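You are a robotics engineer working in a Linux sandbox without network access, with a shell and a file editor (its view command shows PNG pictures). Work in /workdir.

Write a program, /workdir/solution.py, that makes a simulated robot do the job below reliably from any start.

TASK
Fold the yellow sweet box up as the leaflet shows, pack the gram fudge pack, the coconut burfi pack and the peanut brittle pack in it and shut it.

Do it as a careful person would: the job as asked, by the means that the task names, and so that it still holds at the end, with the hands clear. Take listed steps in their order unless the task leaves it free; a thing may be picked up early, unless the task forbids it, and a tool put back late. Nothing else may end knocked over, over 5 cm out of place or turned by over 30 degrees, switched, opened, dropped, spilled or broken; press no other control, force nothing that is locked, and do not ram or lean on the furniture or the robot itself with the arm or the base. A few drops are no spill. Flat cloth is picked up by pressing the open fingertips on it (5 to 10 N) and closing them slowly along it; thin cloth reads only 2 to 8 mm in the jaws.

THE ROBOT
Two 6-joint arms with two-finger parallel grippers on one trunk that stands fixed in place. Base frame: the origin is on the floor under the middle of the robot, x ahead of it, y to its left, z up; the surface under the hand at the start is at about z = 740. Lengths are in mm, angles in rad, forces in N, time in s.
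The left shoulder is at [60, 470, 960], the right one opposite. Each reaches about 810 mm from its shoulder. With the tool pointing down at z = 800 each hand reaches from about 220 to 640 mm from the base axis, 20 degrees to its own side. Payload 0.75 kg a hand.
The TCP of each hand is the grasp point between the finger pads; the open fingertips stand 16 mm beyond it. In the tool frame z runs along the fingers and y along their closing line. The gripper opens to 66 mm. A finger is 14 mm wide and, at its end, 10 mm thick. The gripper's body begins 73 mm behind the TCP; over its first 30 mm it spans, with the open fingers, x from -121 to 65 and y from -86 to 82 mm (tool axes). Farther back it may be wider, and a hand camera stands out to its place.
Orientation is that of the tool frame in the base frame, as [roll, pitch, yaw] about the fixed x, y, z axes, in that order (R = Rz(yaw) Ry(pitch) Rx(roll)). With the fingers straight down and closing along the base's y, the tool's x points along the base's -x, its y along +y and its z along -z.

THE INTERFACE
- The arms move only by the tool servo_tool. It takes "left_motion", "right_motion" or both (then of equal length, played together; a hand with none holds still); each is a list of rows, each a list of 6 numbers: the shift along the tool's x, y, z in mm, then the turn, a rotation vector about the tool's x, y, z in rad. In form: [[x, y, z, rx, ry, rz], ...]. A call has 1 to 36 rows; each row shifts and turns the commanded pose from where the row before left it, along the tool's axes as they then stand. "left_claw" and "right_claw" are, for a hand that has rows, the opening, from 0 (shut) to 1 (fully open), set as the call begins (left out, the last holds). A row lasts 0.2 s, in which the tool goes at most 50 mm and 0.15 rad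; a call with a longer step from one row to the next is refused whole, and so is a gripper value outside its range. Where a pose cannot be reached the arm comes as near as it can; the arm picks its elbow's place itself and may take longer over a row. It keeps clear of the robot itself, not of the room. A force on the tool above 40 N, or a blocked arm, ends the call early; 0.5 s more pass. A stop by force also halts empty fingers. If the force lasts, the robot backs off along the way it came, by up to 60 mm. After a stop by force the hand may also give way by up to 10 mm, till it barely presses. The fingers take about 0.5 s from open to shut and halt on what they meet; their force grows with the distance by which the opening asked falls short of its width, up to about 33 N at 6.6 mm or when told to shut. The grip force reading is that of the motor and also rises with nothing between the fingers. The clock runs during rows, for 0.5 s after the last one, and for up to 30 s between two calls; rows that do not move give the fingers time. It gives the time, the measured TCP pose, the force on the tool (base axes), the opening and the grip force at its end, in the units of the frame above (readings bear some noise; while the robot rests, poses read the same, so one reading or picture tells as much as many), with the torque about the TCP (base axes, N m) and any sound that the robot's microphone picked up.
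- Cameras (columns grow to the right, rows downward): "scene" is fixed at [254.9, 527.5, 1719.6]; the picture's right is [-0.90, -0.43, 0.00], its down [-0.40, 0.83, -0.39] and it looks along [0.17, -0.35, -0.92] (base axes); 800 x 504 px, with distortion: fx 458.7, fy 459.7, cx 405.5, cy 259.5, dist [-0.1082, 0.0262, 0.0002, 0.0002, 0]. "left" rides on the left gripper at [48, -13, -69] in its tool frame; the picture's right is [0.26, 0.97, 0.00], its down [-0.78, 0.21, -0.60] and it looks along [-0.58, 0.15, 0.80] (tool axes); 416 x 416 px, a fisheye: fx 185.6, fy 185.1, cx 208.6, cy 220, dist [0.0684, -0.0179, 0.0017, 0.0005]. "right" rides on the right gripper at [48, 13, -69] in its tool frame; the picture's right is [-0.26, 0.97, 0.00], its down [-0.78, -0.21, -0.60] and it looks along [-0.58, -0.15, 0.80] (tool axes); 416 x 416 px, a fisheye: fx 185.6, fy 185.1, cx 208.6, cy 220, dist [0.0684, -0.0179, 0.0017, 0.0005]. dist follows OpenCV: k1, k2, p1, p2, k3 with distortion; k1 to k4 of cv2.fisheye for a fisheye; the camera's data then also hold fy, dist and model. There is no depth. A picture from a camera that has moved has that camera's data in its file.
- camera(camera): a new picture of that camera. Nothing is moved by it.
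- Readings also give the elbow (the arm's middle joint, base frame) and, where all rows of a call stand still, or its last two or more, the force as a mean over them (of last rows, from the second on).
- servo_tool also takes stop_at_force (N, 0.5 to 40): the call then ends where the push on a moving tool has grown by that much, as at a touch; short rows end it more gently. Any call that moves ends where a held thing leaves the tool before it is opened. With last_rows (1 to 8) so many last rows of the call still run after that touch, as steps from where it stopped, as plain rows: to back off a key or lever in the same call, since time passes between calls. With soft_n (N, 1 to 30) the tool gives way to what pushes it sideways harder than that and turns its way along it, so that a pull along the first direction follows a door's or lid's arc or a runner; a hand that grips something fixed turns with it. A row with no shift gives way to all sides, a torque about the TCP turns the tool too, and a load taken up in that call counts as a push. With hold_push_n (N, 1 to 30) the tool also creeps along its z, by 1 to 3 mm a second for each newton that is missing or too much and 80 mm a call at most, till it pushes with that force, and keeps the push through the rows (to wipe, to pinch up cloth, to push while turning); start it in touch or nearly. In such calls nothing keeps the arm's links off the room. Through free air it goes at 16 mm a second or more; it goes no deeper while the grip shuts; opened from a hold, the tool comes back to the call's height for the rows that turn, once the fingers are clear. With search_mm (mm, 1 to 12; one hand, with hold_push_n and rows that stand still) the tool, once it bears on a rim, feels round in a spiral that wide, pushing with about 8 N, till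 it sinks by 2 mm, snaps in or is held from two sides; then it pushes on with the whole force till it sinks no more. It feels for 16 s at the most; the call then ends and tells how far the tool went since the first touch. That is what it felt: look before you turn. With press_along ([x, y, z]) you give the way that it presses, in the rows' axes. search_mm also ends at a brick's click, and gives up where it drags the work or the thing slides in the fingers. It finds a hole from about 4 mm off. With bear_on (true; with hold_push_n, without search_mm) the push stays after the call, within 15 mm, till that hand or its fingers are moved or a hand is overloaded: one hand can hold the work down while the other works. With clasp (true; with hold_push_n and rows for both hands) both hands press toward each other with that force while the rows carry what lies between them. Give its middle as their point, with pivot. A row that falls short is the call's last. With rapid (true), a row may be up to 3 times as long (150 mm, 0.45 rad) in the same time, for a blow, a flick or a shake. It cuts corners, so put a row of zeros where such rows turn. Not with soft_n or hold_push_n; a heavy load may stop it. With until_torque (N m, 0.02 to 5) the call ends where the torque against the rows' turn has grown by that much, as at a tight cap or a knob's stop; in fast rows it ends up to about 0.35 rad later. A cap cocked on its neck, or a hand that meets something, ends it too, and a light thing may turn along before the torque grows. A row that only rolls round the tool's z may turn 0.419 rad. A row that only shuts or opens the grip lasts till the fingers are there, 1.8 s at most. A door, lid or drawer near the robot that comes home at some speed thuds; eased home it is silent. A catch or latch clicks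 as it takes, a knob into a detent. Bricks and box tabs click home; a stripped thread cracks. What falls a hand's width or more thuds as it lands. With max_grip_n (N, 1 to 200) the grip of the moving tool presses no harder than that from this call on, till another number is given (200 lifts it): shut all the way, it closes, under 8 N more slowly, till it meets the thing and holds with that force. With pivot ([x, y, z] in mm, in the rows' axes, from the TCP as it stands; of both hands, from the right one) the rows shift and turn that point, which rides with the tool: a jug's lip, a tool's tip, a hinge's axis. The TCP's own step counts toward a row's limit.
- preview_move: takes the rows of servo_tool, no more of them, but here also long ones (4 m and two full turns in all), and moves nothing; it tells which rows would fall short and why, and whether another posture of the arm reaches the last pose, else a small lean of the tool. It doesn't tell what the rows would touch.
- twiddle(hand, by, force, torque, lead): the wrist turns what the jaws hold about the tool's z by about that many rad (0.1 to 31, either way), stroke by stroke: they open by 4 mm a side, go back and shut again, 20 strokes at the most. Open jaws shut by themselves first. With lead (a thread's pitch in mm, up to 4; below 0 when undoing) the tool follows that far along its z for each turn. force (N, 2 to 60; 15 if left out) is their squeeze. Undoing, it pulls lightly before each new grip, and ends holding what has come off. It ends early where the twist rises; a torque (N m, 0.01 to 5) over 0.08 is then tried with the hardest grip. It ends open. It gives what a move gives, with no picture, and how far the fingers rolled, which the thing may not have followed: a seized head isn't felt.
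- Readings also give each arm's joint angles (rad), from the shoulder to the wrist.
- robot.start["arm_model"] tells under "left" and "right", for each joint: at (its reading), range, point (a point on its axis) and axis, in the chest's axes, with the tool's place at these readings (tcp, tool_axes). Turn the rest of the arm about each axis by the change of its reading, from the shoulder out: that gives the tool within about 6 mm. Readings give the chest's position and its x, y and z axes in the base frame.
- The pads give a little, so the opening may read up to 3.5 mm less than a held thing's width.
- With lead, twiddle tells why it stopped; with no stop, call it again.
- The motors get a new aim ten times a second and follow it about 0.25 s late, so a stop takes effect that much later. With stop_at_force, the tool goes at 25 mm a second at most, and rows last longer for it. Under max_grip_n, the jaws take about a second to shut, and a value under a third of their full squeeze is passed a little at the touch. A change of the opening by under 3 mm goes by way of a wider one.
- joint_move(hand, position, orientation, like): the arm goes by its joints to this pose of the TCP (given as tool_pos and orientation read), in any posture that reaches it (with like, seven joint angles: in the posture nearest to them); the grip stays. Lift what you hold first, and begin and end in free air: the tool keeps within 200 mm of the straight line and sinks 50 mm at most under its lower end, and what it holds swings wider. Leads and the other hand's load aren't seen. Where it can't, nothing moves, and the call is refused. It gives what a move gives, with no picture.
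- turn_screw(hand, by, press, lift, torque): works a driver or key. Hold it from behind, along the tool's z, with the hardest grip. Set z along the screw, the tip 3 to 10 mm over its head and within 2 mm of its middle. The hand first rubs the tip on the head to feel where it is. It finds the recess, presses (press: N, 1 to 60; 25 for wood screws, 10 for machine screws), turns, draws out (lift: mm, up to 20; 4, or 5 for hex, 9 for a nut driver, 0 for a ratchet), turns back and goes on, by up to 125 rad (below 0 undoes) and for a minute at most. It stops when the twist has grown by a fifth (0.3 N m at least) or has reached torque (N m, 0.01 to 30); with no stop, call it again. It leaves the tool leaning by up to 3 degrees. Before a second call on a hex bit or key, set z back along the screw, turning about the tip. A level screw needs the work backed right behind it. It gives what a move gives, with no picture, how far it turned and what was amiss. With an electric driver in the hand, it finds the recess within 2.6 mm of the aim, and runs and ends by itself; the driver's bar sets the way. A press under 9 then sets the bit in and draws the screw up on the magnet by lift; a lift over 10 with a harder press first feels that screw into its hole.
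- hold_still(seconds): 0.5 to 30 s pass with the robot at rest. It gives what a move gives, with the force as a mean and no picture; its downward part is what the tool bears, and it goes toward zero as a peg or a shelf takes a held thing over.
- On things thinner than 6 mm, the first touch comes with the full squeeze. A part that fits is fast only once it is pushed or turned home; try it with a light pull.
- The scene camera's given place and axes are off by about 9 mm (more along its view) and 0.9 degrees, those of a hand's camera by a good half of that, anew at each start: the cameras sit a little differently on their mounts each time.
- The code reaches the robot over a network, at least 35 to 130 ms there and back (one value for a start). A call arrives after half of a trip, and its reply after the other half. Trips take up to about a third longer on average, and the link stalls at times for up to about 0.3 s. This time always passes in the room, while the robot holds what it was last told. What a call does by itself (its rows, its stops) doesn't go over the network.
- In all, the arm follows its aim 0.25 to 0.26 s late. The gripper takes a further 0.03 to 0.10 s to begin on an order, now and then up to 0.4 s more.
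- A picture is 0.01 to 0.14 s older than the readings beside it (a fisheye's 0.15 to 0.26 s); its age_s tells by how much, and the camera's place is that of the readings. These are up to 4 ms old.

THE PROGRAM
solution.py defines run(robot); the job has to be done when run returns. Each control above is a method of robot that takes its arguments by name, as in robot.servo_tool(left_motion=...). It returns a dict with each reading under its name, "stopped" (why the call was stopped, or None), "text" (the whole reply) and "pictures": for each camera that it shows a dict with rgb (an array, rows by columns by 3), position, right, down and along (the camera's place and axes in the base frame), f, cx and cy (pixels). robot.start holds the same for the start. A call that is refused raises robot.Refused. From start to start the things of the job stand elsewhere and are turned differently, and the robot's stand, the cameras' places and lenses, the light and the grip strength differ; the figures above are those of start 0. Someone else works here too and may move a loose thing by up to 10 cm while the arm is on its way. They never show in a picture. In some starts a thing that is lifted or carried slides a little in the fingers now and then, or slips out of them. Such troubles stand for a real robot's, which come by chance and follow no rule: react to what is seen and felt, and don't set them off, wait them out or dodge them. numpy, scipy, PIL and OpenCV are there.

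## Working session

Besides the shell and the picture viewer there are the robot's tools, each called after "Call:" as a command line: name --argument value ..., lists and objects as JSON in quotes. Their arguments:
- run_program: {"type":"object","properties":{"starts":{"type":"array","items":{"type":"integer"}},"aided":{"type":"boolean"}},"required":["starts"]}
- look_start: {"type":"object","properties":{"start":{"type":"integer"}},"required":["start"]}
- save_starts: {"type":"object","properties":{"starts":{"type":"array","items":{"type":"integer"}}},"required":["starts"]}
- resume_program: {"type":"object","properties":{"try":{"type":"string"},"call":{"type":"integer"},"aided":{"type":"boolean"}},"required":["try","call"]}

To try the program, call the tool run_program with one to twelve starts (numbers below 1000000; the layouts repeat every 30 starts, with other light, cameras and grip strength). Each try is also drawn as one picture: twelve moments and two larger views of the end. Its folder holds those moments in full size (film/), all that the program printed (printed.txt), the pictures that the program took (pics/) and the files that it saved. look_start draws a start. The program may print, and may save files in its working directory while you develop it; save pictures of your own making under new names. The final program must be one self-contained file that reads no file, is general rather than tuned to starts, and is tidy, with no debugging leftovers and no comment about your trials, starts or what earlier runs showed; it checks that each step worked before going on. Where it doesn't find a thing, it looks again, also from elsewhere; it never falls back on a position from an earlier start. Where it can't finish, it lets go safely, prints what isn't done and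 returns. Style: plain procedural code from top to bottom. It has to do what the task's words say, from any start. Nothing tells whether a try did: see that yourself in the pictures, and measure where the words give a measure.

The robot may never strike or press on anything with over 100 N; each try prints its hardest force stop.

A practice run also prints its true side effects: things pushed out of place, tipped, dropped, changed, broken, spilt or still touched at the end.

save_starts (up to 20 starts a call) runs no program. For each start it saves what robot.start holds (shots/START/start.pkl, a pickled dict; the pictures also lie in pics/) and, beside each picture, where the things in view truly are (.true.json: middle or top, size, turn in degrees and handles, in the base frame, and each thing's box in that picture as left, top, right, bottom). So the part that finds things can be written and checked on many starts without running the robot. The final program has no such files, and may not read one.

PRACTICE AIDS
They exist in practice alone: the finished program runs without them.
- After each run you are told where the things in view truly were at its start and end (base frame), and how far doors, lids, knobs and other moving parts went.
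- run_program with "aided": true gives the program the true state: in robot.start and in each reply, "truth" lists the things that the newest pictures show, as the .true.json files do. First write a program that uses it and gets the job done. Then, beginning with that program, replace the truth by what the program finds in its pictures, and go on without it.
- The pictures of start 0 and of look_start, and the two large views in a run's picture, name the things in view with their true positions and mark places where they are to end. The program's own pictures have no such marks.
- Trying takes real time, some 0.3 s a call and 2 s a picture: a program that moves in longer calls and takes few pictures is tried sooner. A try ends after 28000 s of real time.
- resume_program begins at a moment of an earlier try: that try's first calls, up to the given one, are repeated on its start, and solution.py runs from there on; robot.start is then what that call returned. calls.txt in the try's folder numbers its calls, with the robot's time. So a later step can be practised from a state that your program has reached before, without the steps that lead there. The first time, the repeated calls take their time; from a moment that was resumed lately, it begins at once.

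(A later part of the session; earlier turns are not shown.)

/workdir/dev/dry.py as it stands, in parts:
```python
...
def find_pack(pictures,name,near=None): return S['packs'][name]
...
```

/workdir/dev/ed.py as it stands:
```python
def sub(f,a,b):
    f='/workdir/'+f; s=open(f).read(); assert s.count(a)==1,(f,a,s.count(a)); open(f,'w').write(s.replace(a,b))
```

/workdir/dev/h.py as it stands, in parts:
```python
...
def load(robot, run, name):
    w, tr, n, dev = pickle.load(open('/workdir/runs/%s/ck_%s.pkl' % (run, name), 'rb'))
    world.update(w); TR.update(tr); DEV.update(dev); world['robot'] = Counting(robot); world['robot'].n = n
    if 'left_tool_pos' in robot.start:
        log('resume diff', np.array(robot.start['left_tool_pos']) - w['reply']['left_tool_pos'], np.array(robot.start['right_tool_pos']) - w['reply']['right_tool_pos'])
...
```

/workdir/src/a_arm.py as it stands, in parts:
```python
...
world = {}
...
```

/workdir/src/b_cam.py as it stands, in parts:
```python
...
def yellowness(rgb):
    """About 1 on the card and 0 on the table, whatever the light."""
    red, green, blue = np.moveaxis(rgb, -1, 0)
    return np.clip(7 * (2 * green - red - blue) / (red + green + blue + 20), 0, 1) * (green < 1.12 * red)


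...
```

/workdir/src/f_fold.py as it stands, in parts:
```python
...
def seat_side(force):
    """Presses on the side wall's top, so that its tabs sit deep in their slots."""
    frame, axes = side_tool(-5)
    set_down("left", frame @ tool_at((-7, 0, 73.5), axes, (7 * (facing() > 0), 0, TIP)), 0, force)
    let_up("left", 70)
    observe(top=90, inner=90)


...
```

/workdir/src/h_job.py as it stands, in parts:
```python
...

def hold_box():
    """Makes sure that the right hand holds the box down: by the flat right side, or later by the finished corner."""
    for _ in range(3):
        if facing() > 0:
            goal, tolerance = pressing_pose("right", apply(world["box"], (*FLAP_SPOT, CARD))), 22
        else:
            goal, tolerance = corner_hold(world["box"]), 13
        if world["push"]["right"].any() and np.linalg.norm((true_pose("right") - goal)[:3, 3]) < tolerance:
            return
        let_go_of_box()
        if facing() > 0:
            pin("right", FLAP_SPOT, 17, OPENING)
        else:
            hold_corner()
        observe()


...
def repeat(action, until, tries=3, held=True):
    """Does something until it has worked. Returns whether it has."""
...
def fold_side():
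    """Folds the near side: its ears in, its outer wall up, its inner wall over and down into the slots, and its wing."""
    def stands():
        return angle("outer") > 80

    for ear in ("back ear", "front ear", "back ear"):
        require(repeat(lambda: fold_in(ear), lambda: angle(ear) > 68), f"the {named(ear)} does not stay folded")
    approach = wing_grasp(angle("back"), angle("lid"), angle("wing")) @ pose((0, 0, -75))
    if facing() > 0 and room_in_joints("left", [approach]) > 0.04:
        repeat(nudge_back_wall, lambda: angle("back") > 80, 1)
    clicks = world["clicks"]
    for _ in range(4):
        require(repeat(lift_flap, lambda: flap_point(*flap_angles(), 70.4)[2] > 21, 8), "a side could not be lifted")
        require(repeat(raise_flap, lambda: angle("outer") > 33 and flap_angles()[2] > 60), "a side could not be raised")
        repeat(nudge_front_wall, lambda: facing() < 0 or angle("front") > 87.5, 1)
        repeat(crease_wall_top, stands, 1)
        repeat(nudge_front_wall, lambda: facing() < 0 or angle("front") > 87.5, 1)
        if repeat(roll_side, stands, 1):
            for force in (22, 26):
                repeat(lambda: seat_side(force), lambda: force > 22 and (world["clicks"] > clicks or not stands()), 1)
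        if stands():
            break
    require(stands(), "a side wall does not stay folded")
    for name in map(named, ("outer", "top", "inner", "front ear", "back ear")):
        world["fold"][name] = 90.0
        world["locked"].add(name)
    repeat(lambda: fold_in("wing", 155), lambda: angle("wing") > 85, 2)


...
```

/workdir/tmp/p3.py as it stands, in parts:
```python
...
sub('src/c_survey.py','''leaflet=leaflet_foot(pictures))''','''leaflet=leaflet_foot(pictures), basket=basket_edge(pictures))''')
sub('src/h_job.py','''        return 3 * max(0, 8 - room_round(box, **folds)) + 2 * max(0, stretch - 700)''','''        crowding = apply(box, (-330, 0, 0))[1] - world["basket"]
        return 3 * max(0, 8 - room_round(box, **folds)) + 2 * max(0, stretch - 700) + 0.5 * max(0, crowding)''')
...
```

```bash
cd /workdir; python3 - <<'E'
exec(open('dev/ed.py').read())
H='src/h_job.py'
sub(H,'''"""Folds the near side: its ears in, its outer wall up, its inner wall over and down into the slots, and its wing."""''','''"""Folds the near side: its ears in, its outer wall up, its inner wall over and into the slots, then its wing."""''')
sub(H,'''            for force in (22, 26):
                repeat(lambda: seat_side(force), lambda: force > 22 and (world["clicks"] > clicks or not stands()), 1)
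''','''            hold_box()
            seat_side(22)
            repeat(lambda: seat_side(26), lambda: world["clicks"] > clicks or not stands(), 1)
''')
E
(python3 dev/dry.py 24,6 n | grep -vFf tmp/d0.txt | cut -c1-200) & (python3 dev/dry.py 10,17 | grep -vFf tmp/d0.txt | cut -c1-200); wait
python3 - <<'E'
import pickle,glob,numpy as np
src=''.join(open(f).read() for f in sorted(glob.glob('/workdir/src/[a-y]_*.py')))
exec(src)
for f in ['runs/070_start40/pk_04.pkl','runs/070_start40/pk_01.pkl','runs/070_start40/pk_07.pkl']:
    o=pickle.load(open('/workdir/'+f,'rb')); world.update(o['cal'])
    pics=[]
    for p in o['pics']:
        rgb=cv2.GaussianBlur(p['rgb'].astype(np.float32),(0,0),0.7); pics.append(dict(p,smooth=rgb,bright=rgb.max(-1),yellow=yellowness(rgb)))
    r=find_pack(pics,o['name'],o['near']); print(np.abs(r-o['found']).max())
E
```

```text
10 ok rows 4318 obs 36 s(312 370 -87) s(370 370 -97) s(458 370 -111) s(448 370 -111) c(360 210 65) c(400 340 -65) b(320 60) b(320 40)
17 ok rows 4124 obs 34 s(312 340 -87) s(391 340 -89) s(444 340 -91) c(360 210 65) c(400 340 -65) b(320 100) b(320 100)
r move_box>slide_toward>slide room min 2 n 1 [10]
r slide_toward>pin>set_down room min 1 n 1 [10]
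l pack_box>put_in>lower_pack rail/left wing min 10 n 2 [10, 17]
l pack_box>put_in>lower_pack rail/right wing min 10 n 2 [10, 17]
r park>swing room min 0 n 1 [17]
r move_box>slide_toward>slide fish/ground min 6 n 1 [17]
r hold_box>pin>set_down fish/ground min 6 n 1 [17]
24 ok rows 4308 obs 36 s(328 320 -87) s(440 320 -87) c(360 210 65) c(400 340 -65) b(320 40) b(320 40)
6 ok rows 4493 obs 37 s(328 310 -87) s(440 310 -87) c(360 210 65) c(400 340 -65) b(320 40) b(320 60) b(320 60)
r move_box>slide_toward>slide fish/ground min 1 n 1 [24]
r move_box>slide_toward>slide room min 2 n 1 [24]
r hold_box>pin>set_down fish/ground min 9 n 1 [24]
l fold_side>fold_in fish/ground min 10 n 1 [24]
r slide_toward>pin>set_down room min 0 n 1 [6]
0.0
0.0
0.0
```

```bash
cd /workdir; ./b; rm -rf tmp/src_071; cp -r src tmp/src_071
```

```text
(no output)
```

Call:
run_program --starts '[36,40,54,30,31,33,34,38,43,44,47,49]' --aided true

```text
start 36: the program ran to its end; ended at 1999 s after 1064 calls; force stops 0; side effects: none; picture: runs/071_start36/film.png
truly, at the start (base frame, mm): yellow sweet box middle [422.0, 254.0, 741.0], turned -50.0 degrees; gram fudge pack middle [482.0, -92.0, 753.0], turned -95.0 degrees; yellow sweet box inside top [425.0, 257.0, 742.0], turned -50.0 degrees; coconut burfi pack middle [557.0, -101.0, 753.0], turned -100.0 degrees; peanut brittle pack middle [631.0, -110.0, 753.0], turned -96.0 degrees; yellow sweet box front wall middle [347.0, 192.0, 741.0], turned to 0.0 degrees (shut 90.0, open 0.0); yellow sweet box right front ear middle [426.0, 99.0, 741.0], turned to -0.0 degrees (shut 90.0, open 0.0); yellow sweet box left front ear middle [270.0, 286.0, 741.0], turned to -0.0 degrees (shut 90.0, open 0.0); yellow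 sweet box left outer wall middle [336.0, 357.0, 741.0], turned to -0.0 degrees (shut 90.0, open 0.0); small steel tray middle [557.0, -101.0, 744.0], turned -97.0 degrees; yellow sweet box right outer wall middle [508.0, 152.0, 741.0], turned to 0.0 degrees (shut 90.0, open 0.0); yellow sweet box back wall middle [497.0, 317.0, 741.0], turned to -0.0 degrees (shut 90.0, open 0.0); yellow sweet box left wall top middle [311.0, 386.0, 741.0], turned to 0.0 degrees (shut 90.0, open 0.0); yellow sweet box left back ear middle [418.0, 409.0, 741.0], turned to 0.0 degrees (shut 90.0, open 0.0); yellow sweet box right wall top middle [533.0, 122.0, 741.0], turned to 0.0 degrees (shut 90.0, open 0.0); yellow sweet box right inner wall middle [557.0, 92.0, 741.0], turned to 0.0 degrees (shut 90.0, open 0.0)
truly, at the end (base frame, mm): yellow sweet box middle [417.0, 357.0, 741.0], turned -67.0 degrees; orange t-shirt middle [389.0, 712.0, 778.0]; yellow sweet box left wall top middle [380.0, 444.0, 813.0], turned to 95.3 degrees (shut 90.0, open 0.0); yellow sweet box left outer wall middle [379.0, 447.0, 778.0], turned to 89.7 degrees (shut 90.0, open 0.0); yellow sweet box left inner wall middle [381.0, 441.0, 778.0], turned to 84.1 degrees (shut 90.0, open 0.0); yellow sweet box left lid wing middle [384.0, 436.0, 784.0], turned to 93.5 degrees (shut 90.0, open 0.0); blue plastic basin middle [495.0, 707.0, 765.0], turned -90.0 degrees; small steel tray middle [564.0, -102.0, 744.0], turned -98.0 degrees; yellow sweet box lid middle [417.0, 357.0, 812.0], turned to 91.0 degrees (shut 90.0, open 0.0); yellow sweet box front wall middle [358.0, 332.0, 777.0], turned to 85.1 degrees (shut 90.0, open 0.0); yellow sweet box tuck flap middle [363.0, 334.0, 776.0], turned to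 88.5 degrees (shut 90.0, open 0.0); yellow sweet box back wall middle [473.0, 381.0, 778.0], turned to 91.1 degrees (shut 90.0, open 0.0); checked towel middle [593.0, 715.0, 769.0]; yellow sweet box right wall top middle [455.0, 271.0, 814.0], turned to 93.7 degrees (shut 90.0, open 0.0)
truly, parts that move: yellow sweet box front wall turns from 90 (shut) to 0 (open) degrees: 0 at the start, 0 to 145 on the way, 85.1 at the end; yellow sweet box right front ear turns from 90 (shut) to 0 (open) degrees: -0 at the start, -14.1 to 164.7 on the way, 89.7 at the end; yellow sweet box left front ear turns from 90 (shut) to 0 (open) degrees: -0 at the start, -14.1 to 151.1 on the way, 89.5 at the end; yellow sweet box left outer wall turns from 90 (shut) to 0 (open) degrees: -0 at the start, -0.9 to 92.1 on the way, 89.7 at the end; yellow sweet box right outer wall turns from 90 (shut) to 0 (open) degrees: 0 at the start, -2.4 to 90.4 on the way, 89.6 at the end; yellow sweet box back wall turns from 90 (shut) to 0 (open) degrees: -0 at the start, -0 to 91.1 on the way, 91.1 at the end; yellow sweet box left wall top turns from 90 (shut) to 0 (open) degrees: 0 at the start, -0.2 to 95.6 on the way, 95.3 at the end; yellow sweet box left back ear turns from 90 (shut) to 0 (open) degrees: 0 at the start, -67.9 to 149.4 on the way, 89.6 at the end

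start 40: the program ran to its end; ended at 1928 s after 948 calls; force stops 0; side effects: none; picture: runs/071_start40/film.png
truly, at the start (base frame, mm): yellow sweet box middle [264.0, 292.0, 741.0], turned -77.0 degrees; gram fudge pack middle [501.0, 97.0, 753.0], turned 174.0 degrees; yellow sweet box inside top [268.0, 293.0, 742.0], turned -77.0 degrees; coconut burfi pack middle [490.0, 23.0, 753.0], turned 169.0 degrees; peanut brittle pack middle [479.0, -51.0, 753.0], turned 173.0 degrees; yellow sweet box left back ear middle [330.0, 432.0, 741.0], turned to 0.0 degrees (shut 90.0, open 0.0); yellow sweet box back wall middle [359.0, 314.0, 741.0], turned to -0.0 degrees (shut 90.0, open 0.0); yellow sweet box left outer wall middle [234.0, 422.0, 741.0], turned to 0.0 degrees (shut 90.0, open 0.0); yellow sweet box left lid wing middle [428.0, 447.0, 741.0], turned to 0.0 degrees (shut 90.0, open 0.0); yellow sweet box left wall top middle [225.0, 460.0, 741.0], turned to 0.0 degrees (shut 90.0, open 0.0); yellow sweet box lid middle [453.0, 335.0, 741.0], turned to -0.0 degrees (shut 90.0, open 0.0); yellow sweet box left inner wall middle [217.0, 498.0, 741.0], turned to 0.0 degrees (shut 90.0, open 0.0); yellow sweet box left front ear middle [143.0, 389.0, 741.0], turned to -0.0 degrees (shut 90.0, open 0.0); yellow sweet box front wall middle [169.0, 270.0, 741.0], turned to 0.0 degrees (shut 90.0, open 0.0); yellow sweet box right back ear middle [385.0, 195.0, 741.0], turned to 0.0 degrees (shut 90.0, open 0.0); yellow sweet box right outer wall middle [294.0, 162.0, 741.0], turned to 0.0 degrees (shut 90.0, open 0.0)
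truly, at the end (base frame, mm): yellow sweet box left wall top middle [356.0, 432.0, 814.0], turned to 94.9 degrees (shut 90.0, open 0.0); orange t-shirt middle [289.0, 862.0, 778.0]; yellow sweet box left outer wall middle [354.0, 435.0, 778.0], turned to 89.7 degrees (shut 90.0, open 0.0); yellow sweet box left lid wing middle [359.0, 425.0, 784.0], turned to 91.0 degrees (shut 90.0, open 0.0); yellow sweet box left inner wall middle [357.0, 429.0, 778.0], turned to 84.5 degrees (shut 90.0, open 0.0); blue plastic basin middle [395.0, 857.0, 765.0], turned -90.0 degrees; small steel tray middle [490.0, 23.0, 744.0], turned 172.0 degrees; yellow sweet box lid middle [396.0, 347.0, 812.0], turned to 91.0 degrees (shut 90.0, open 0.0); yellow sweet box tuck flap middle [342.0, 321.0, 776.0], turned to 88.5 degrees (shut 90.0, open 0.0); yellow sweet box front wall middle [337.0, 319.0, 777.0], turned to 85.0 degrees (shut 90.0, open 0.0); yellow sweet box back wall middle [451.0, 372.0, 778.0], turned to 91.1 degrees (shut 90.0, open 0.0); checked towel middle [493.0, 865.0, 769.0]; yellow sweet box right wall top middle [436.0, 261.0, 814.0], turned to 93.6 degrees (shut 90.0, open 0.0)
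truly, parts that move: yellow sweet box left back ear turns from 90 (shut) to 0 (open) degrees: 0 at the start, -63.8 to 159.2 on the way, 89.6 at the end; yellow sweet box back wall turns from 90 (shut) to 0 (open) degrees: -0 at the start, -0 to 92.2 on the way, 91.1 at the end; yellow sweet box left outer wall turns from 90 (shut) to 0 (open) degrees: 0 at the start, -0.1 to 91 on the way, 89.7 at the end; yellow sweet box left lid wing turns from 90 (shut) to 0 (open) degrees: 0 at the start, -42.4 to 155.2 on the way, 91 at the end; yellow sweet box left wall top turns from 90 (shut) to 0 (open) degrees: 0 at the start, -0.3 to 100.1 on the way, 94.9 at the end; yellow sweet box lid turns from 90 (shut) to 0 (open) degrees: -0 at the start, -40 to 91 on the way, 91 at the end; yellow sweet box left inner wall turns from 90 (shut) to 0 (open) degrees: 0 at the start, -0.1 to 109.1 on the way, 84.5 at the end; yellow sweet box left front ear turns from 90 (shut) to 0 (open) degrees: -0 at the start, -19.2 to 148.7 on the way, 89.5 at the end

start 54: the program ran to its end; ended at 1809 s after 935 calls; force stops 0; side effects: none; picture: runs/071_start54/film.png
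truly, at the start (base frame, mm): yellow sweet box middle [342.0, 386.0, 741.0], turned -81.0 degrees; gram fudge pack middle [450.0, 11.0, 753.0], turned 173.0 degrees; yellow sweet box inside top [346.0, 386.0, 742.0], turned -81.0 degrees; coconut burfi pack middle [437.0, -63.0, 753.0], turned 168.0 degrees; peanut brittle pack middle [425.0, -137.0, 753.0], turned 172.0 degrees; yellow sweet box back wall middle [438.0, 401.0, 741.0], turned to -0.0 degrees (shut 90.0, open 0.0); small steel tray middle [437.0, -63.0, 744.0], turned 171.0 degrees; yellow sweet box right back ear middle [455.0, 280.0, 741.0], turned to 0.0 degrees (shut 90.0, open 0.0); yellow sweet box lid middle [533.0, 415.0, 741.0], turned to -0.0 degrees (shut 90.0, open 0.0); yellow sweet box right inner wall middle [374.0, 177.0, 741.0], turned to 0.0 degrees (shut 90.0, open 0.0); yellow sweet box right outer wall middle [362.0, 254.0, 741.0], turned to 0.0 degrees (shut 90.0, open 0.0); yellow sweet box right lid wing middle [551.0, 302.0, 741.0], turned to 0.0 degrees (shut 90.0, open 0.0); yellow sweet box left back ear middle [418.0, 521.0, 741.0], turned to 0.0 degrees (shut 90.0, open 0.0); yellow sweet box right wall top middle [368.0, 215.0, 741.0], turned to 0.0 degrees (shut 90.0, open 0.0); yellow sweet box left lid wing middle [516.0, 529.0, 741.0], turned to 0.0 degrees (shut 90.0, open 0.0); yellow sweet box left outer wall middle [321.0, 518.0, 741.0], turned to -0.0 degrees (shut 90.0, open 0.0)
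truly, at the end (base frame, mm): orange t-shirt middle [289.0, 812.0, 778.0]; yellow sweet box left wall top middle [391.0, 441.0, 814.0], turned to 95.0 degrees (shut 90.0, open 0.0); small steel tray middle [437.0, -63.0, 744.0], turned 171.0 degrees; yellow sweet box left outer wall middle [389.0, 443.0, 778.0], turned to 89.7 degrees (shut 90.0, open 0.0); yellow sweet box left inner wall middle [392.0, 437.0, 778.0], turned to 84.4 degrees (shut 90.0, open 0.0); blue plastic basin middle [395.0, 807.0, 765.0], turned -90.0 degrees; yellow sweet box left lid wing middle [395.0, 432.0, 784.0], turned to 94.2 degrees (shut 90.0, open 0.0); checked towel middle [493.0, 815.0, 769.0]; yellow sweet box lid middle [431.0, 355.0, 812.0], turned to 91.0 degrees (shut 90.0, open 0.0); yellow sweet box front wall middle [373.0, 328.0, 777.0], turned to 85.1 degrees (shut 90.0, open 0.0); yellow sweet box tuck flap middle [377.0, 330.0, 776.0], turned to 88.5 degrees (shut 90.0, open 0.0); yellow sweet box back wall middle [486.0, 381.0, 778.0], turned to 91.1 degrees (shut 90.0, open 0.0)
truly, parts that move: yellow sweet box back wall turns from 90 (shut) to 0 (open) degrees: -0 at the start, -0.1 to 91.1 on the way, 91.1 at the end; yellow sweet box right back ear turns from 90 (shut) to 0 (open) degrees: 0 at the start, -61.8 to 152.5 on the way, 89.6 at the end; yellow sweet box lid turns from 90 (shut) to 0 (open) degrees: -0 at the start, -39.5 to 91 on the way, 91 at the end; yellow sweet box right inner wall turns from 90 (shut) to 0 (open) degrees: 0 at the start, 0 to 109.2 on the way, 87.7 at the end; yellow sweet box right outer wall turns from 90 (shut) to 0 (open) degrees: 0 at the start, -0.3 to 90.7 on the way, 89.6 at the end; yellow sweet box right lid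 wing turns from 90 (shut) to 0 (open) degrees: 0 at the start, -1.2 to 152.4 on the way, 89.2 at the end; yellow sweet box left back ear turns from 90 (shut) to 0 (open) degrees: 0 at the start, -76.8 to 160 on the way, 89.6 at the end; yellow sweet box right wall top turns from 90 (shut) to 0 (open) degrees: 0 at the start, -0.6 to 98.1 on the way, 91.7 at the end

start 30: the program ran to its end; ended at 1771 s after 937 calls; force stops 0; side effects: none; picture: runs/071_start30/film.png
truly, at the start (base frame, mm): yellow sweet box middle [347.0, 310.0, 741.0], turned -107.0 degrees; gram fudge pack middle [419.0, -27.0, 753.0], turned -109.0 degrees; yellow sweet box inside top [351.0, 309.0, 742.0], turned -107.0 degrees; coconut burfi pack middle [489.0, -54.0, 753.0], turned -114.0 degrees; peanut brittle pack middle [559.0, -81.0, 753.0], turned -110.0 degrees; yellow sweet box left outer wall middle [385.0, 438.0, 741.0], turned to -0.0 degrees (shut 90.0, open 0.0); yellow sweet box left back ear middle [474.0, 399.0, 741.0], turned to 0.0 degrees (shut 90.0, open 0.0); yellow sweet box back wall middle [440.0, 282.0, 741.0], turned to -0.0 degrees (shut 90.0, open 0.0); yellow sweet box left wall top middle [396.0, 476.0, 741.0], turned to 0.0 degrees (shut 90.0, open 0.0); yellow sweet box left front ear middle [290.0, 455.0, 741.0], turned to -0.0 degrees (shut 90.0, open 0.0); yellow sweet box left inner wall middle [407.0, 513.0, 741.0], turned to 0.0 degrees (shut 90.0, open 0.0); yellow sweet box front wall middle [254.0, 338.0, 741.0], turned to 0.0 degrees (shut 90.0, open 0.0); yellow sweet box left lid wing middle [566.0, 364.0, 741.0], turned to 0.0 degrees (shut 90.0, open 0.0); yellow sweet box lid middle [532.0, 255.0, 741.0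], turned to -0.0 degrees (shut 90.0, open 0.0); yellow sweet box right back ear middle [404.0, 166.0, 741.0], turned to 0.0 degrees (shut 90.0, open 0.0); yellow sweet box right outer wall middle [308.0, 182.0, 741.0], turned to 0.0 degrees (shut 90.0, open 0.0)
truly, at the end (base frame, mm): yellow sweet box left wall top middle [390.0, 442.0, 814.0], turned to 94.7 degrees (shut 90.0, open 0.0); orange t-shirt middle [338.0, 862.0, 778.0]; yellow sweet box left outer wall middle [389.0, 445.0, 778.0], turned to 89.7 degrees (shut 90.0, open 0.0); yellow sweet box left lid wing middle [393.0, 436.0, 784.0], turned to 89.8 degrees (shut 90.0, open 0.0); yellow sweet box left inner wall middle [391.0, 439.0, 778.0], turned to 84.7 degrees (shut 90.0, open 0.0); small steel tray middle [489.0, -54.0, 744.0], turned -111.0 degrees; blue plastic basin middle [445.0, 857.0, 765.0], turned -90.0 degrees; yellow sweet box lid middle [426.0, 355.0, 812.0], turned to 91.0 degrees (shut 90.0, open 0.0); yellow sweet box front wall middle [366.0, 330.0, 777.0], turned to 85.0 degrees (shut 90.0, open 0.0); yellow sweet box tuck flap middle [371.0, 332.0, 776.0], turned to 88.5 degrees (shut 90.0, open 0.0); yellow sweet box back wall middle [482.0, 378.0, 778.0], turned to 91.0 degrees (shut 90.0, open 0.0); checked towel middle [543.0, 865.0, 769.0]
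truly, parts that move: yellow sweet box left outer wall turns from 90 (shut) to 0 (open) degrees: -0 at the start, -0.1 to 90.6 on the way, 89.7 at the end; yellow sweet box left back ear turns from 90 (shut) to 0 (open) degrees: 0 at the start, -68.7 to 156.4 on the way, 89.6 at the end; yellow sweet box back wall turns from 90 (shut) to 0 (open) degrees: -0 at the start, -0 to 91.1 on the way, 91 at the end; yellow sweet box left wall top turns from 90 (shut) to 0 (open) degrees: 0 at the start, -0.2 to 99.7 on the way, 94.7 at the end; yellow sweet box left front ear turns from 90 (shut) to 0 (open) degrees: -0 at the start, -23.2 to 131.4 on the way, 89.5 at the end; yellow sweet box left inner wall turns from 90 (shut) to 0 (open) degrees: 0 at the start, 0 to 108.3 on the way, 84.7 at the end; yellow sweet box front wall turns from 90 (shut) to 0 (open) degrees: 0 at the start, 0 to 148.1 on the way, 85 at the end; yellow sweet box left lid wing turns from 90 (shut) to 0 (open) degrees: 0 at the start, -42.2 to 152.1 on the way, 89.8 at the end

start 31: the program ran to its end; ended at 1996 s after 1051 calls; force stops 2, the hardest at 40 N; side effects: none; picture: runs/071_start31/film.png
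truly, at the start (base frame, mm): yellow sweet box middle [347.0, 371.0, 741.0], turned -59.0 degrees; gram fudge pack middle [346.0, 28.0, 753.0], turned -136.0 degrees; yellow sweet box inside top [350.0, 374.0, 742.0], turned -59.0 degrees; coconut burfi pack middle [397.0, -27.0, 753.0], turned -141.0 degrees; peanut brittle pack middle [447.0, -83.0, 753.0], turned -137.0 degrees; small steel tray middle [397.0, -27.0, 744.0], turned -138.0 degrees; yellow sweet box back wall middle [430.0, 422.0, 741.0], turned to -0.0 degrees (shut 90.0, open 0.0); yellow sweet box lid middle [512.0, 473.0, 741.0], turned to -0.0 degrees (shut 90.0, open 0.0); yellow sweet box left back ear middle [365.0, 525.0, 741.0], turned to 0.0 degrees (shut 90.0, open 0.0); yellow sweet box right back ear middle [492.0, 318.0, 741.0], turned to 0.0 degrees (shut 90.0, open 0.0); yellow sweet box left outer wall middle [277.0, 485.0, 741.0], turned to -0.0 degrees (shut 90.0, open 0.0); yellow sweet box right outer wall middle [416.0, 258.0, 741.0], turned to 0.0 degrees (shut 90.0, open 0.0); yellow sweet box left lid wing middle [452.0, 571.0, 741.0], turned to 0.0 degrees (shut 90.0, open 0.0); yellow sweet box right lid wing middle [572.0, 375.0, 741.0], turned to 0.0 degrees (shut 90.0, open 0.0); yellow sweet box front wall middle [264.0, 321.0, 741.0], turned to 0.0 degrees (shut 90.0, open 0.0); yellow sweet box left wall top middle [256.0, 519.0, 741.0], turned to 0.0 degrees (shut 90.0, open 0.0)
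truly, at the end (base frame, mm): yellow sweet box left wall top middle [384.0, 444.0, 813.0], turned to 95.2 degrees (shut 90.0, open 0.0); small steel tray middle [399.0, -30.0, 744.0], turned -139.0 degrees; yellow sweet box left outer wall middle [383.0, 446.0, 778.0], turned to 89.7 degrees (shut 90.0, open 0.0); orange t-shirt middle [339.0, 862.0, 778.0]; yellow sweet box left lid wing middle [388.0, 437.0, 784.0], turned to 91.9 degrees (shut 90.0, open 0.0); yellow sweet box left inner wall middle [386.0, 441.0, 778.0], turned to 84.2 degrees (shut 90.0, open 0.0); blue plastic basin middle [445.0, 857.0, 765.0], turned -90.0 degrees; yellow sweet box lid middle [428.0, 360.0, 812.0], turned to 91.0 degrees (shut 90.0, open 0.0); yellow sweet box front wall middle [370.0, 330.0, 777.0], turned to 85.2 degrees (shut 90.0, open 0.0); yellow sweet box tuck flap middle [375.0, 333.0, 776.0], turned to 88.5 degrees (shut 90.0, open 0.0); yellow sweet box back wall middle [481.0, 388.0, 778.0], turned to 91.1 degrees (shut 90.0, open 0.0); checked towel middle [543.0, 865.0, 769.0]
truly, parts that move: yellow sweet box back wall turns from 90 (shut) to 0 (open) degrees: -0 at the start, -0.2 to 91.1 on the way, 91.1 at the end; yellow sweet box lid turns from 90 (shut) to 0 (open) degrees: -0 at the start, -32.8 to 91.1 on the way, 91 at the end; yellow sweet box left back ear turns from 90 (shut) to 0 (open) degrees: 0 at the start, -55 to 149.5 on the way, 89.6 at the end; yellow sweet box right back ear turns from 90 (shut) to 0 (open) degrees: 0 at the start, -55 to 151.3 on the way, 89.5 at the end; yellow sweet box left outer wall turns from 90 (shut) to 0 (open) degrees: -0 at the start, -2.1 to 93.8 on the way, 89.7 at the end; yellow sweet box right outer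 wall turns from 90 (shut) to 0 (open) degrees: 0 at the start, -3 to 90.7 on the way, 89.6 at the end; yellow sweet box left lid wing turns from 90 (shut) to 0 (open) degrees: 0 at the start, -41.9 to 155.5 on the way, 91.9 at the end; yellow sweet box right lid wing turns from 90 (shut) to 0 (open) degrees: 0 at the start, 0 to 154.8 on the way, 91.9 at the end

start 33: the program ran to its end; ended at 1944 s after 1060 calls; force stops 0; side effects: none; picture: runs/071_start33/film.png
truly, at the start (base frame, mm): yellow sweet box middle [331.0, 346.0, 741.0], turned -124.0 degrees; gram fudge pack middle [415.0, -107.0, 753.0], turned -46.0 degrees; yellow sweet box inside top [335.0, 343.0, 742.0], turned -124.0 degrees; coconut burfi pack middle [471.0, -57.0, 753.0], turned -51.0 degrees; peanut brittle pack middle [527.0, -7.0, 753.0], turned -47.0 degrees; small steel tray middle [471.0, -57.0, 744.0], turned -48.0 degrees; yellow sweet box left outer wall middle [407.0, 456.0, 741.0], turned to -0.0 degrees (shut 90.0, open 0.0); yellow sweet box left back ear middle [479.0, 392.0, 741.0], turned to 0.0 degrees (shut 90.0, open 0.0); yellow sweet box left wall top middle [429.0, 488.0, 741.0], turned to 0.0 degrees (shut 90.0, open 0.0); yellow sweet box back wall middle [412.0, 290.0, 741.0], turned to -0.0 degrees (shut 90.0, open 0.0); yellow sweet box left inner wall middle [451.0, 520.0, 741.0], turned to 0.0 degrees (shut 90.0, open 0.0); yellow sweet box left front ear middle [321.0, 500.0, 741.0], turned to -0.0 degrees (shut 90.0, open 0.0); yellow sweet box left lid wing middle [556.0, 330.0, 741.0], turned to 0.0 degrees (shut 90.0, open 0.0); yellow sweet box front wall middle [251.0, 401.0, 741.0], turned to 0.0 degrees (shut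 90.0, open 0.0); yellow sweet box right lid wing middle [427.0, 141.0, 741.0], turned to 0.0 degrees (shut 90.0, open 0.0); yellow sweet box lid middle [491.0, 236.0, 741.0], turned to -0.0 degrees (shut 90.0, open 0.0)
truly, at the end (base frame, mm): orange t-shirt middle [289.0, 812.0, 778.0]; yellow sweet box left wall top middle [396.0, 445.0, 813.0], turned to 95.1 degrees (shut 90.0, open 0.0); blue plastic basin middle [395.0, 807.0, 765.0], turned -90.0 degrees; yellow sweet box left outer wall middle [395.0, 447.0, 778.0], turned to 89.7 degrees (shut 90.0, open 0.0); small steel tray middle [469.0, -63.0, 744.0], turned -48.0 degrees; yellow sweet box left lid wing middle [400.0, 438.0, 784.0], turned to 91.3 degrees (shut 90.0, open 0.0); yellow sweet box left inner wall middle [398.0, 442.0, 778.0], turned to 84.3 degrees (shut 90.0, open 0.0); checked towel middle [493.0, 815.0, 769.0]; yellow sweet box lid middle [436.0, 359.0, 812.0], turned to 91.0 degrees (shut 90.0, open 0.0); yellow sweet box front wall middle [377.0, 332.0, 777.0], turned to 85.2 degrees (shut 90.0, open 0.0); yellow sweet box tuck flap middle [382.0, 334.0, 776.0], turned to 88.5 degrees (shut 90.0, open 0.0); yellow sweet box back wall middle [491.0, 384.0, 778.0], turned to 91.1 degrees (shut 90.0, open 0.0)
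truly, parts that move: yellow sweet box left outer wall turns from 90 (shut) to 0 (open) degrees: -0 at the start, -0.8 to 90.9 on the way, 89.7 at the end; yellow sweet box left back ear turns from 90 (shut) to 0 (open) degrees: 0 at the start, -62.5 to 154.4 on the way, 89.6 at the end; yellow sweet box left wall top turns from 90 (shut) to 0 (open) degrees: 0 at the start, -0.3 to 99.2 on the way, 95.1 at the end; yellow sweet box back wall turns from 90 (shut) to 0 (open) degrees: -0 at the start, -0 to 91.1 on the way, 91.1 at the end; yellow sweet box left inner wall turns from 90 (shut) to 0 (open) degrees: 0 at the start, 0 to 108.8 on the way, 84.3 at the end; yellow sweet box left front ear turns from 90 (shut) to 0 (open) degrees: -0 at the start, -15.9 to 151.4 on the way, 89.5 at the end; yellow sweet box left lid wing turns from 90 (shut) to 0 (open) degrees: 0 at the start, -42.1 to 154.6 on the way, 91.3 at the end; yellow sweet box front wall turns from 90 (shut) to 0 (open) degrees: 0 at the start, 0 to 145.4 on the way, 85.2 at the end

start 34: the program ran to its end; ended at 1820 s after 924 calls; force stops 0; side effects: none; picture: runs/071_start34/film.png
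truly, at the start (base frame, mm): yellow sweet box middle [316.0, 381.0, 741.0], turned -87.0 degrees; gram fudge pack middle [529.0, -73.0, 753.0], turned 24.0 degrees; yellow sweet box inside top [320.0, 381.0, 742.0], turned -87.0 degrees; coconut burfi pack middle [501.0, -3.0, 753.0], turned 19.0 degrees; peanut brittle pack middle [473.0, 67.0, 753.0], turned 23.0 degrees; yellow sweet box back wall middle [413.0, 386.0, 741.0], turned to -0.0 degrees (shut 90.0, open 0.0); yellow sweet box right outer wall middle [323.0, 247.0, 741.0], turned to 0.0 degrees (shut 90.0, open 0.0); yellow sweet box right back ear middle [419.0, 265.0, 741.0], turned to 0.0 degrees (shut 90.0, open 0.0); yellow sweet box front wall middle [219.0, 375.0, 741.0], turned to 0.0 degrees (shut 90.0, open 0.0); yellow sweet box right wall top middle [326.0, 209.0, 741.0], turned to 0.0 degrees (shut 90.0, open 0.0); yellow sweet box right front ear middle [227.0, 254.0, 741.0], turned to -0.0 degrees (shut 90.0, open 0.0); small steel tray middle [501.0, -3.0, 744.0], turned 22.0 degrees; yellow sweet box left outer wall middle [308.0, 514.0, 741.0], turned to 0.0 degrees (shut 90.0, open 0.0); yellow sweet box left back ear middle [404.0, 508.0, 741.0], turned to 0.0 degrees (shut 90.0, open 0.0); yellow sweet box right inner wall middle [328.0, 170.0, 741.0], turned to 0.0 degrees (shut 90.0, open 0.0); yellow sweet box lid middle [509.0, 392.0, 741.0], turned to -0.0 degrees (shut 90.0, open 0.0)
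truly, at the end (base frame, mm): yellow sweet box left wall top middle [390.0, 443.0, 813.0], turned to 95.2 degrees (shut 90.0, open 0.0); orange t-shirt middle [339.0, 862.0, 778.0]; yellow sweet box left outer wall middle [389.0, 445.0, 778.0], turned to 89.7 degrees (shut 90.0, open 0.0); yellow sweet box left lid wing middle [394.0, 436.0, 784.0], turned to 91.0 degrees (shut 90.0, open 0.0); yellow sweet box left inner wall middle [391.0, 440.0, 778.0], turned to 84.2 degrees (shut 90.0, open 0.0); small steel tray middle [501.0, -3.0, 744.0], turned 22.0 degrees; blue plastic basin middle [445.0, 857.0, 765.0], turned -90.0 degrees; yellow sweet box lid middle [431.0, 358.0, 812.0], turned to 91.0 degrees (shut 90.0, open 0.0); yellow sweet box front wall middle [374.0, 330.0, 777.0], turned to 85.8 degrees (shut 90.0, open 0.0); yellow sweet box tuck flap middle [378.0, 332.0, 776.0], turned to 88.5 degrees (shut 90.0, open 0.0); yellow sweet box back wall middle [486.0, 384.0, 778.0], turned to 91.0 degrees (shut 90.0, open 0.0); checked towel middle [543.0, 865.0, 769.0]
truly, parts that move: yellow sweet box back wall turns from 90 (shut) to 0 (open) degrees: -0 at the start, -0.1 to 96.1 on the way, 91 at the end; yellow sweet box right outer wall turns from 90 (shut) to 0 (open) degrees: 0 at the start, -5.5 to 90.5 on the way, 89.6 at the end; yellow sweet box right back ear turns from 90 (shut) to 0 (open) degrees: 0 at the start, -72.5 to 146.4 on the way, 89.5 at the end; yellow sweet box front wall turns from 90 (shut) to 0 (open) degrees: 0 at the start, 0 to 145.8 on the way, 85.8 at the end; yellow sweet box right wall top turns from 90 (shut) to 0 (open) degrees: 0 at the start, -0.5 to 99.5 on the way, 91.6 at the end; yellow sweet box right front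 ear turns from 90 (shut) to 0 (open) degrees: -0 at the start, -17.1 to 164.1 on the way, 89.5 at the end; yellow sweet box left outer wall turns from 90 (shut) to 0 (open) degrees: 0 at the start, -0.2 to 91.1 on the way, 89.7 at the end; yellow sweet box left back ear turns from 90 (shut) to 0 (open) degrees: 0 at the start, -72.5 to 158.6 on the way, 89.6 at the end

start 38: the program ran to its end; ended at 1862 s after 993 calls; force stops 0; side effects: none; picture: runs/071_start38/film.png
truly, at the start (base frame, mm): yellow sweet box middle [369.0, 272.0, 741.0], turned -95.0 degrees; gram fudge pack middle [483.0, -216.0, 753.0], turned 44.0 degrees; yellow sweet box inside top [373.0, 271.0, 742.0], turned -95.0 degrees; coconut burfi pack middle [432.0, -160.0, 753.0], turned 39.0 degrees; peanut brittle pack middle [382.0, -105.0, 753.0], turned 43.0 degrees; yellow sweet box right outer wall middle [358.0, 138.0, 741.0], turned to 0.0 degrees (shut 90.0, open 0.0); yellow sweet box right wall top middle [355.0, 100.0, 741.0], turned to 0.0 degrees (shut 90.0, open 0.0); yellow sweet box right front ear middle [263.0, 158.0, 741.0], turned to -0.0 degrees (shut 90.0, open 0.0); yellow sweet box right back ear middle [455.0, 142.0, 741.0], turned to 0.0 degrees (shut 90.0, open 0.0); yellow sweet box front wall middle [272.0, 280.0, 741.0], turned to 0.0 degrees (shut 90.0, open 0.0); yellow sweet box back wall middle [466.0, 264.0, 741.0], turned to -0.0 degrees (shut 90.0, open 0.0); yellow sweet box right inner wall middle [352.0, 61.0, 741.0], turned to 0.0 degrees (shut 90.0, open 0.0); yellow sweet box left outer wall middle [380.0, 405.0, 741.0], turned to -0.0 degrees (shut 90.0, open 0.0); yellow sweet box right lid wing middle [553.0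, 141.0, 741.0], turned to 0.0 degrees (shut 90.0, open 0.0); yellow sweet box lid middle [562.0, 256.0, 741.0], turned to -0.0 degrees (shut 90.0, open 0.0); yellow sweet box left front ear middle [283.0, 401.0, 741.0], turned to -0.0 degrees (shut 90.0, open 0.0)
truly, at the end (base frame, mm): orange t-shirt middle [389.0, 712.0, 778.0]; small steel tray middle [433.0, -160.0, 744.0], turned 42.0 degrees; yellow sweet box left wall top middle [394.0, 448.0, 813.0], turned to 95.3 degrees (shut 90.0, open 0.0); yellow sweet box left outer wall middle [393.0, 451.0, 778.0], turned to 89.7 degrees (shut 90.0, open 0.0); yellow sweet box left lid wing middle [397.0, 442.0, 784.0], turned to 89.2 degrees (shut 90.0, open 0.0); yellow sweet box left inner wall middle [395.0, 445.0, 778.0], turned to 84.1 degrees (shut 90.0, open 0.0); blue plastic basin middle [495.0, 707.0, 765.0], turned -90.0 degrees; yellow sweet box lid middle [434.0, 363.0, 812.0], turned to 91.0 degrees (shut 90.0, open 0.0); yellow sweet box front wall middle [376.0, 335.0, 777.0], turned to 85.2 degrees (shut 90.0, open 0.0); yellow sweet box tuck flap middle [380.0, 338.0, 776.0], turned to 88.5 degrees (shut 90.0, open 0.0); yellow sweet box back wall middle [489.0, 389.0, 778.0], turned to 91.1 degrees (shut 90.0, open 0.0); checked towel middle [593.0, 715.0, 769.0]
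truly, parts that move: yellow sweet box right outer wall turns from 90 (shut) to 0 (open) degrees: 0 at the start, -4.4 to 90.6 on the way, 89.6 at the end; yellow sweet box right wall top turns from 90 (shut) to 0 (open) degrees: 0 at the start, -0.6 to 95.6 on the way, 93.4 at the end; yellow sweet box right front ear turns from 90 (shut) to 0 (open) degrees: -0 at the start, -13.7 to 165 on the way, 89.7 at the end; yellow sweet box right back ear turns from 90 (shut) to 0 (open) degrees: 0 at the start, -68.4 to 152.1 on the way, 89.6 at the end; yellow sweet box front wall turns from 90 (shut) to 0 (open) degrees: 0 at the start, 0 to 144.8 on the way, 85.2 at the end; yellow sweet box back wall turns from 90 (shut) to 0 (open) degrees: -0 at the start, -0 to 91.3 on the way, 91.1 at the end; yellow sweet box right inner wall turns from 90 (shut) to 0 (open) degrees: 0 at the start, 0 to 109.7 on the way, 86 at the end; yellow sweet box left outer wall turns from 90 (shut) to 0 (open) degrees: -0 at the start, -0.1 to 92 on the way, 89.7 at the end

start 43: the program ran to its end; ended at 1789 s after 943 calls; force stops 1, the hardest at 51 N; side effects: none; picture: runs/071_start43/film.png
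truly, at the start (base frame, mm): yellow sweet box middle [346.0, 309.0, 741.0], turned -99.0 degrees; gram fudge pack middle [476.0, 49.0, 753.0], turned -146.0 degrees; yellow sweet box inside top [350.0, 309.0, 742.0], turned -99.0 degrees; coconut burfi pack middle [516.0, -14.0, 753.0], turned -151.0 degrees; peanut brittle pack middle [556.0, -78.0, 753.0], turned -147.0 degrees; yellow sweet box back wall middle [443.0, 294.0, 741.0], turned to -0.0 degrees (shut 90.0, open 0.0); yellow sweet box left back ear middle [460.0, 415.0, 741.0], turned to 0.0 degrees (shut 90.0, open 0.0); yellow sweet box right inner wall middle [314.0, 101.0, 741.0], turned to 0.0 degrees (shut 90.0, open 0.0); yellow sweet box lid middle [538.0, 279.0, 741.0], turned to -0.0 degrees (shut 90.0, open 0.0); yellow sweet box left outer wall middle [367.0, 441.0, 741.0], turned to -0.0 degrees (shut 90.0, open 0.0); small steel tray middle [516.0, -14.0, 744.0], turned -148.0 degrees; yellow sweet box right back ear middle [422.0, 174.0, 741.0], turned to 0.0 degrees (shut 90.0, open 0.0); yellow sweet box left lid wing middle [556.0, 393.0, 741.0], turned to 0.0 degrees (shut 90.0, open 0.0); yellow sweet box right wall top middle [320.0, 139.0, 741.0], turned to 0.0 degrees (shut 90.0, open 0.0); yellow sweet box right outer wall middle [326.0, 178.0, 741.0], turned to 0.0 degrees (shut 90.0, open 0.0); yellow sweet box front wall middle [250.0, 325.0, 741.0], turned to 0.0 degrees (shut 90.0, open 0.0)
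truly, at the end (base frame, mm): yellow sweet box left wall top middle [389.0, 437.0, 814.0], turned to 94.9 degrees (shut 90.0, open 0.0); orange t-shirt middle [339.0, 862.0, 778.0]; yellow sweet box left outer wall middle [388.0, 439.0, 778.0], turned to 89.7 degrees (shut 90.0, open 0.0); yellow sweet box left inner wall middle [391.0, 434.0, 778.0], turned to 84.5 degrees (shut 90.0, open 0.0); yellow sweet box left lid wing middle [394.0, 428.0, 784.0], turned to 95.6 degrees (shut 90.0, open 0.0); small steel tray middle [516.0, -14.0, 744.0], turned -148.0 degrees; blue plastic basin middle [445.0, 857.0, 765.0], turned -90.0 degrees; yellow sweet box lid middle [429.0, 351.0, 812.0], turned to 91.0 degrees (shut 90.0, open 0.0); yellow sweet box front wall middle [370.0, 324.0, 777.0], turned to 84.9 degrees (shut 90.0, open 0.0); yellow sweet box tuck flap middle [375.0, 326.0, 776.0], turned to 88.5 degrees (shut 90.0, open 0.0); yellow sweet box back wall middle [484.0, 376.0, 778.0], turned to 91.1 degrees (shut 90.0, open 0.0); checked towel middle [543.0, 865.0, 769.0]
truly, parts that move: yellow sweet box back wall turns from 90 (shut) to 0 (open) degrees: -0 at the start, -0 to 98.2 on the way, 91.1 at the end; yellow sweet box left back ear turns from 90 (shut) to 0 (open) degrees: 0 at the start, -70.3 to 160.6 on the way, 89.6 at the end; yellow sweet box right inner wall turns from 90 (shut) to 0 (open) degrees: 0 at the start, 0 to 109.5 on the way, 89.7 at the end; yellow sweet box lid turns from 90 (shut) to 0 (open) degrees: -0 at the start, -36.1 to 91 on the way, 91 at the end; yellow sweet box left outer wall turns from 90 (shut) to 0 (open) degrees: -0 at the start, -0 to 91.2 on the way, 89.7 at the end; yellow sweet box right back ear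 turns from 90 (shut) to 0 (open) degrees: 0 at the start, -70.3 to 154.8 on the way, 89.5 at the end; yellow sweet box left lid wing turns from 90 (shut) to 0 (open) degrees: 0 at the start, -42.5 to 161.5 on the way, 95.6 at the end; yellow sweet box right wall top turns from 90 (shut) to 0 (open) degrees: 0 at the start, -0.6 to 95.8 on the way, 89.7 at the end

start 44: the program ran to its end; ended at 1995 s after 1044 calls; force stops 0; side effects: none; picture: runs/071_start44/film.png
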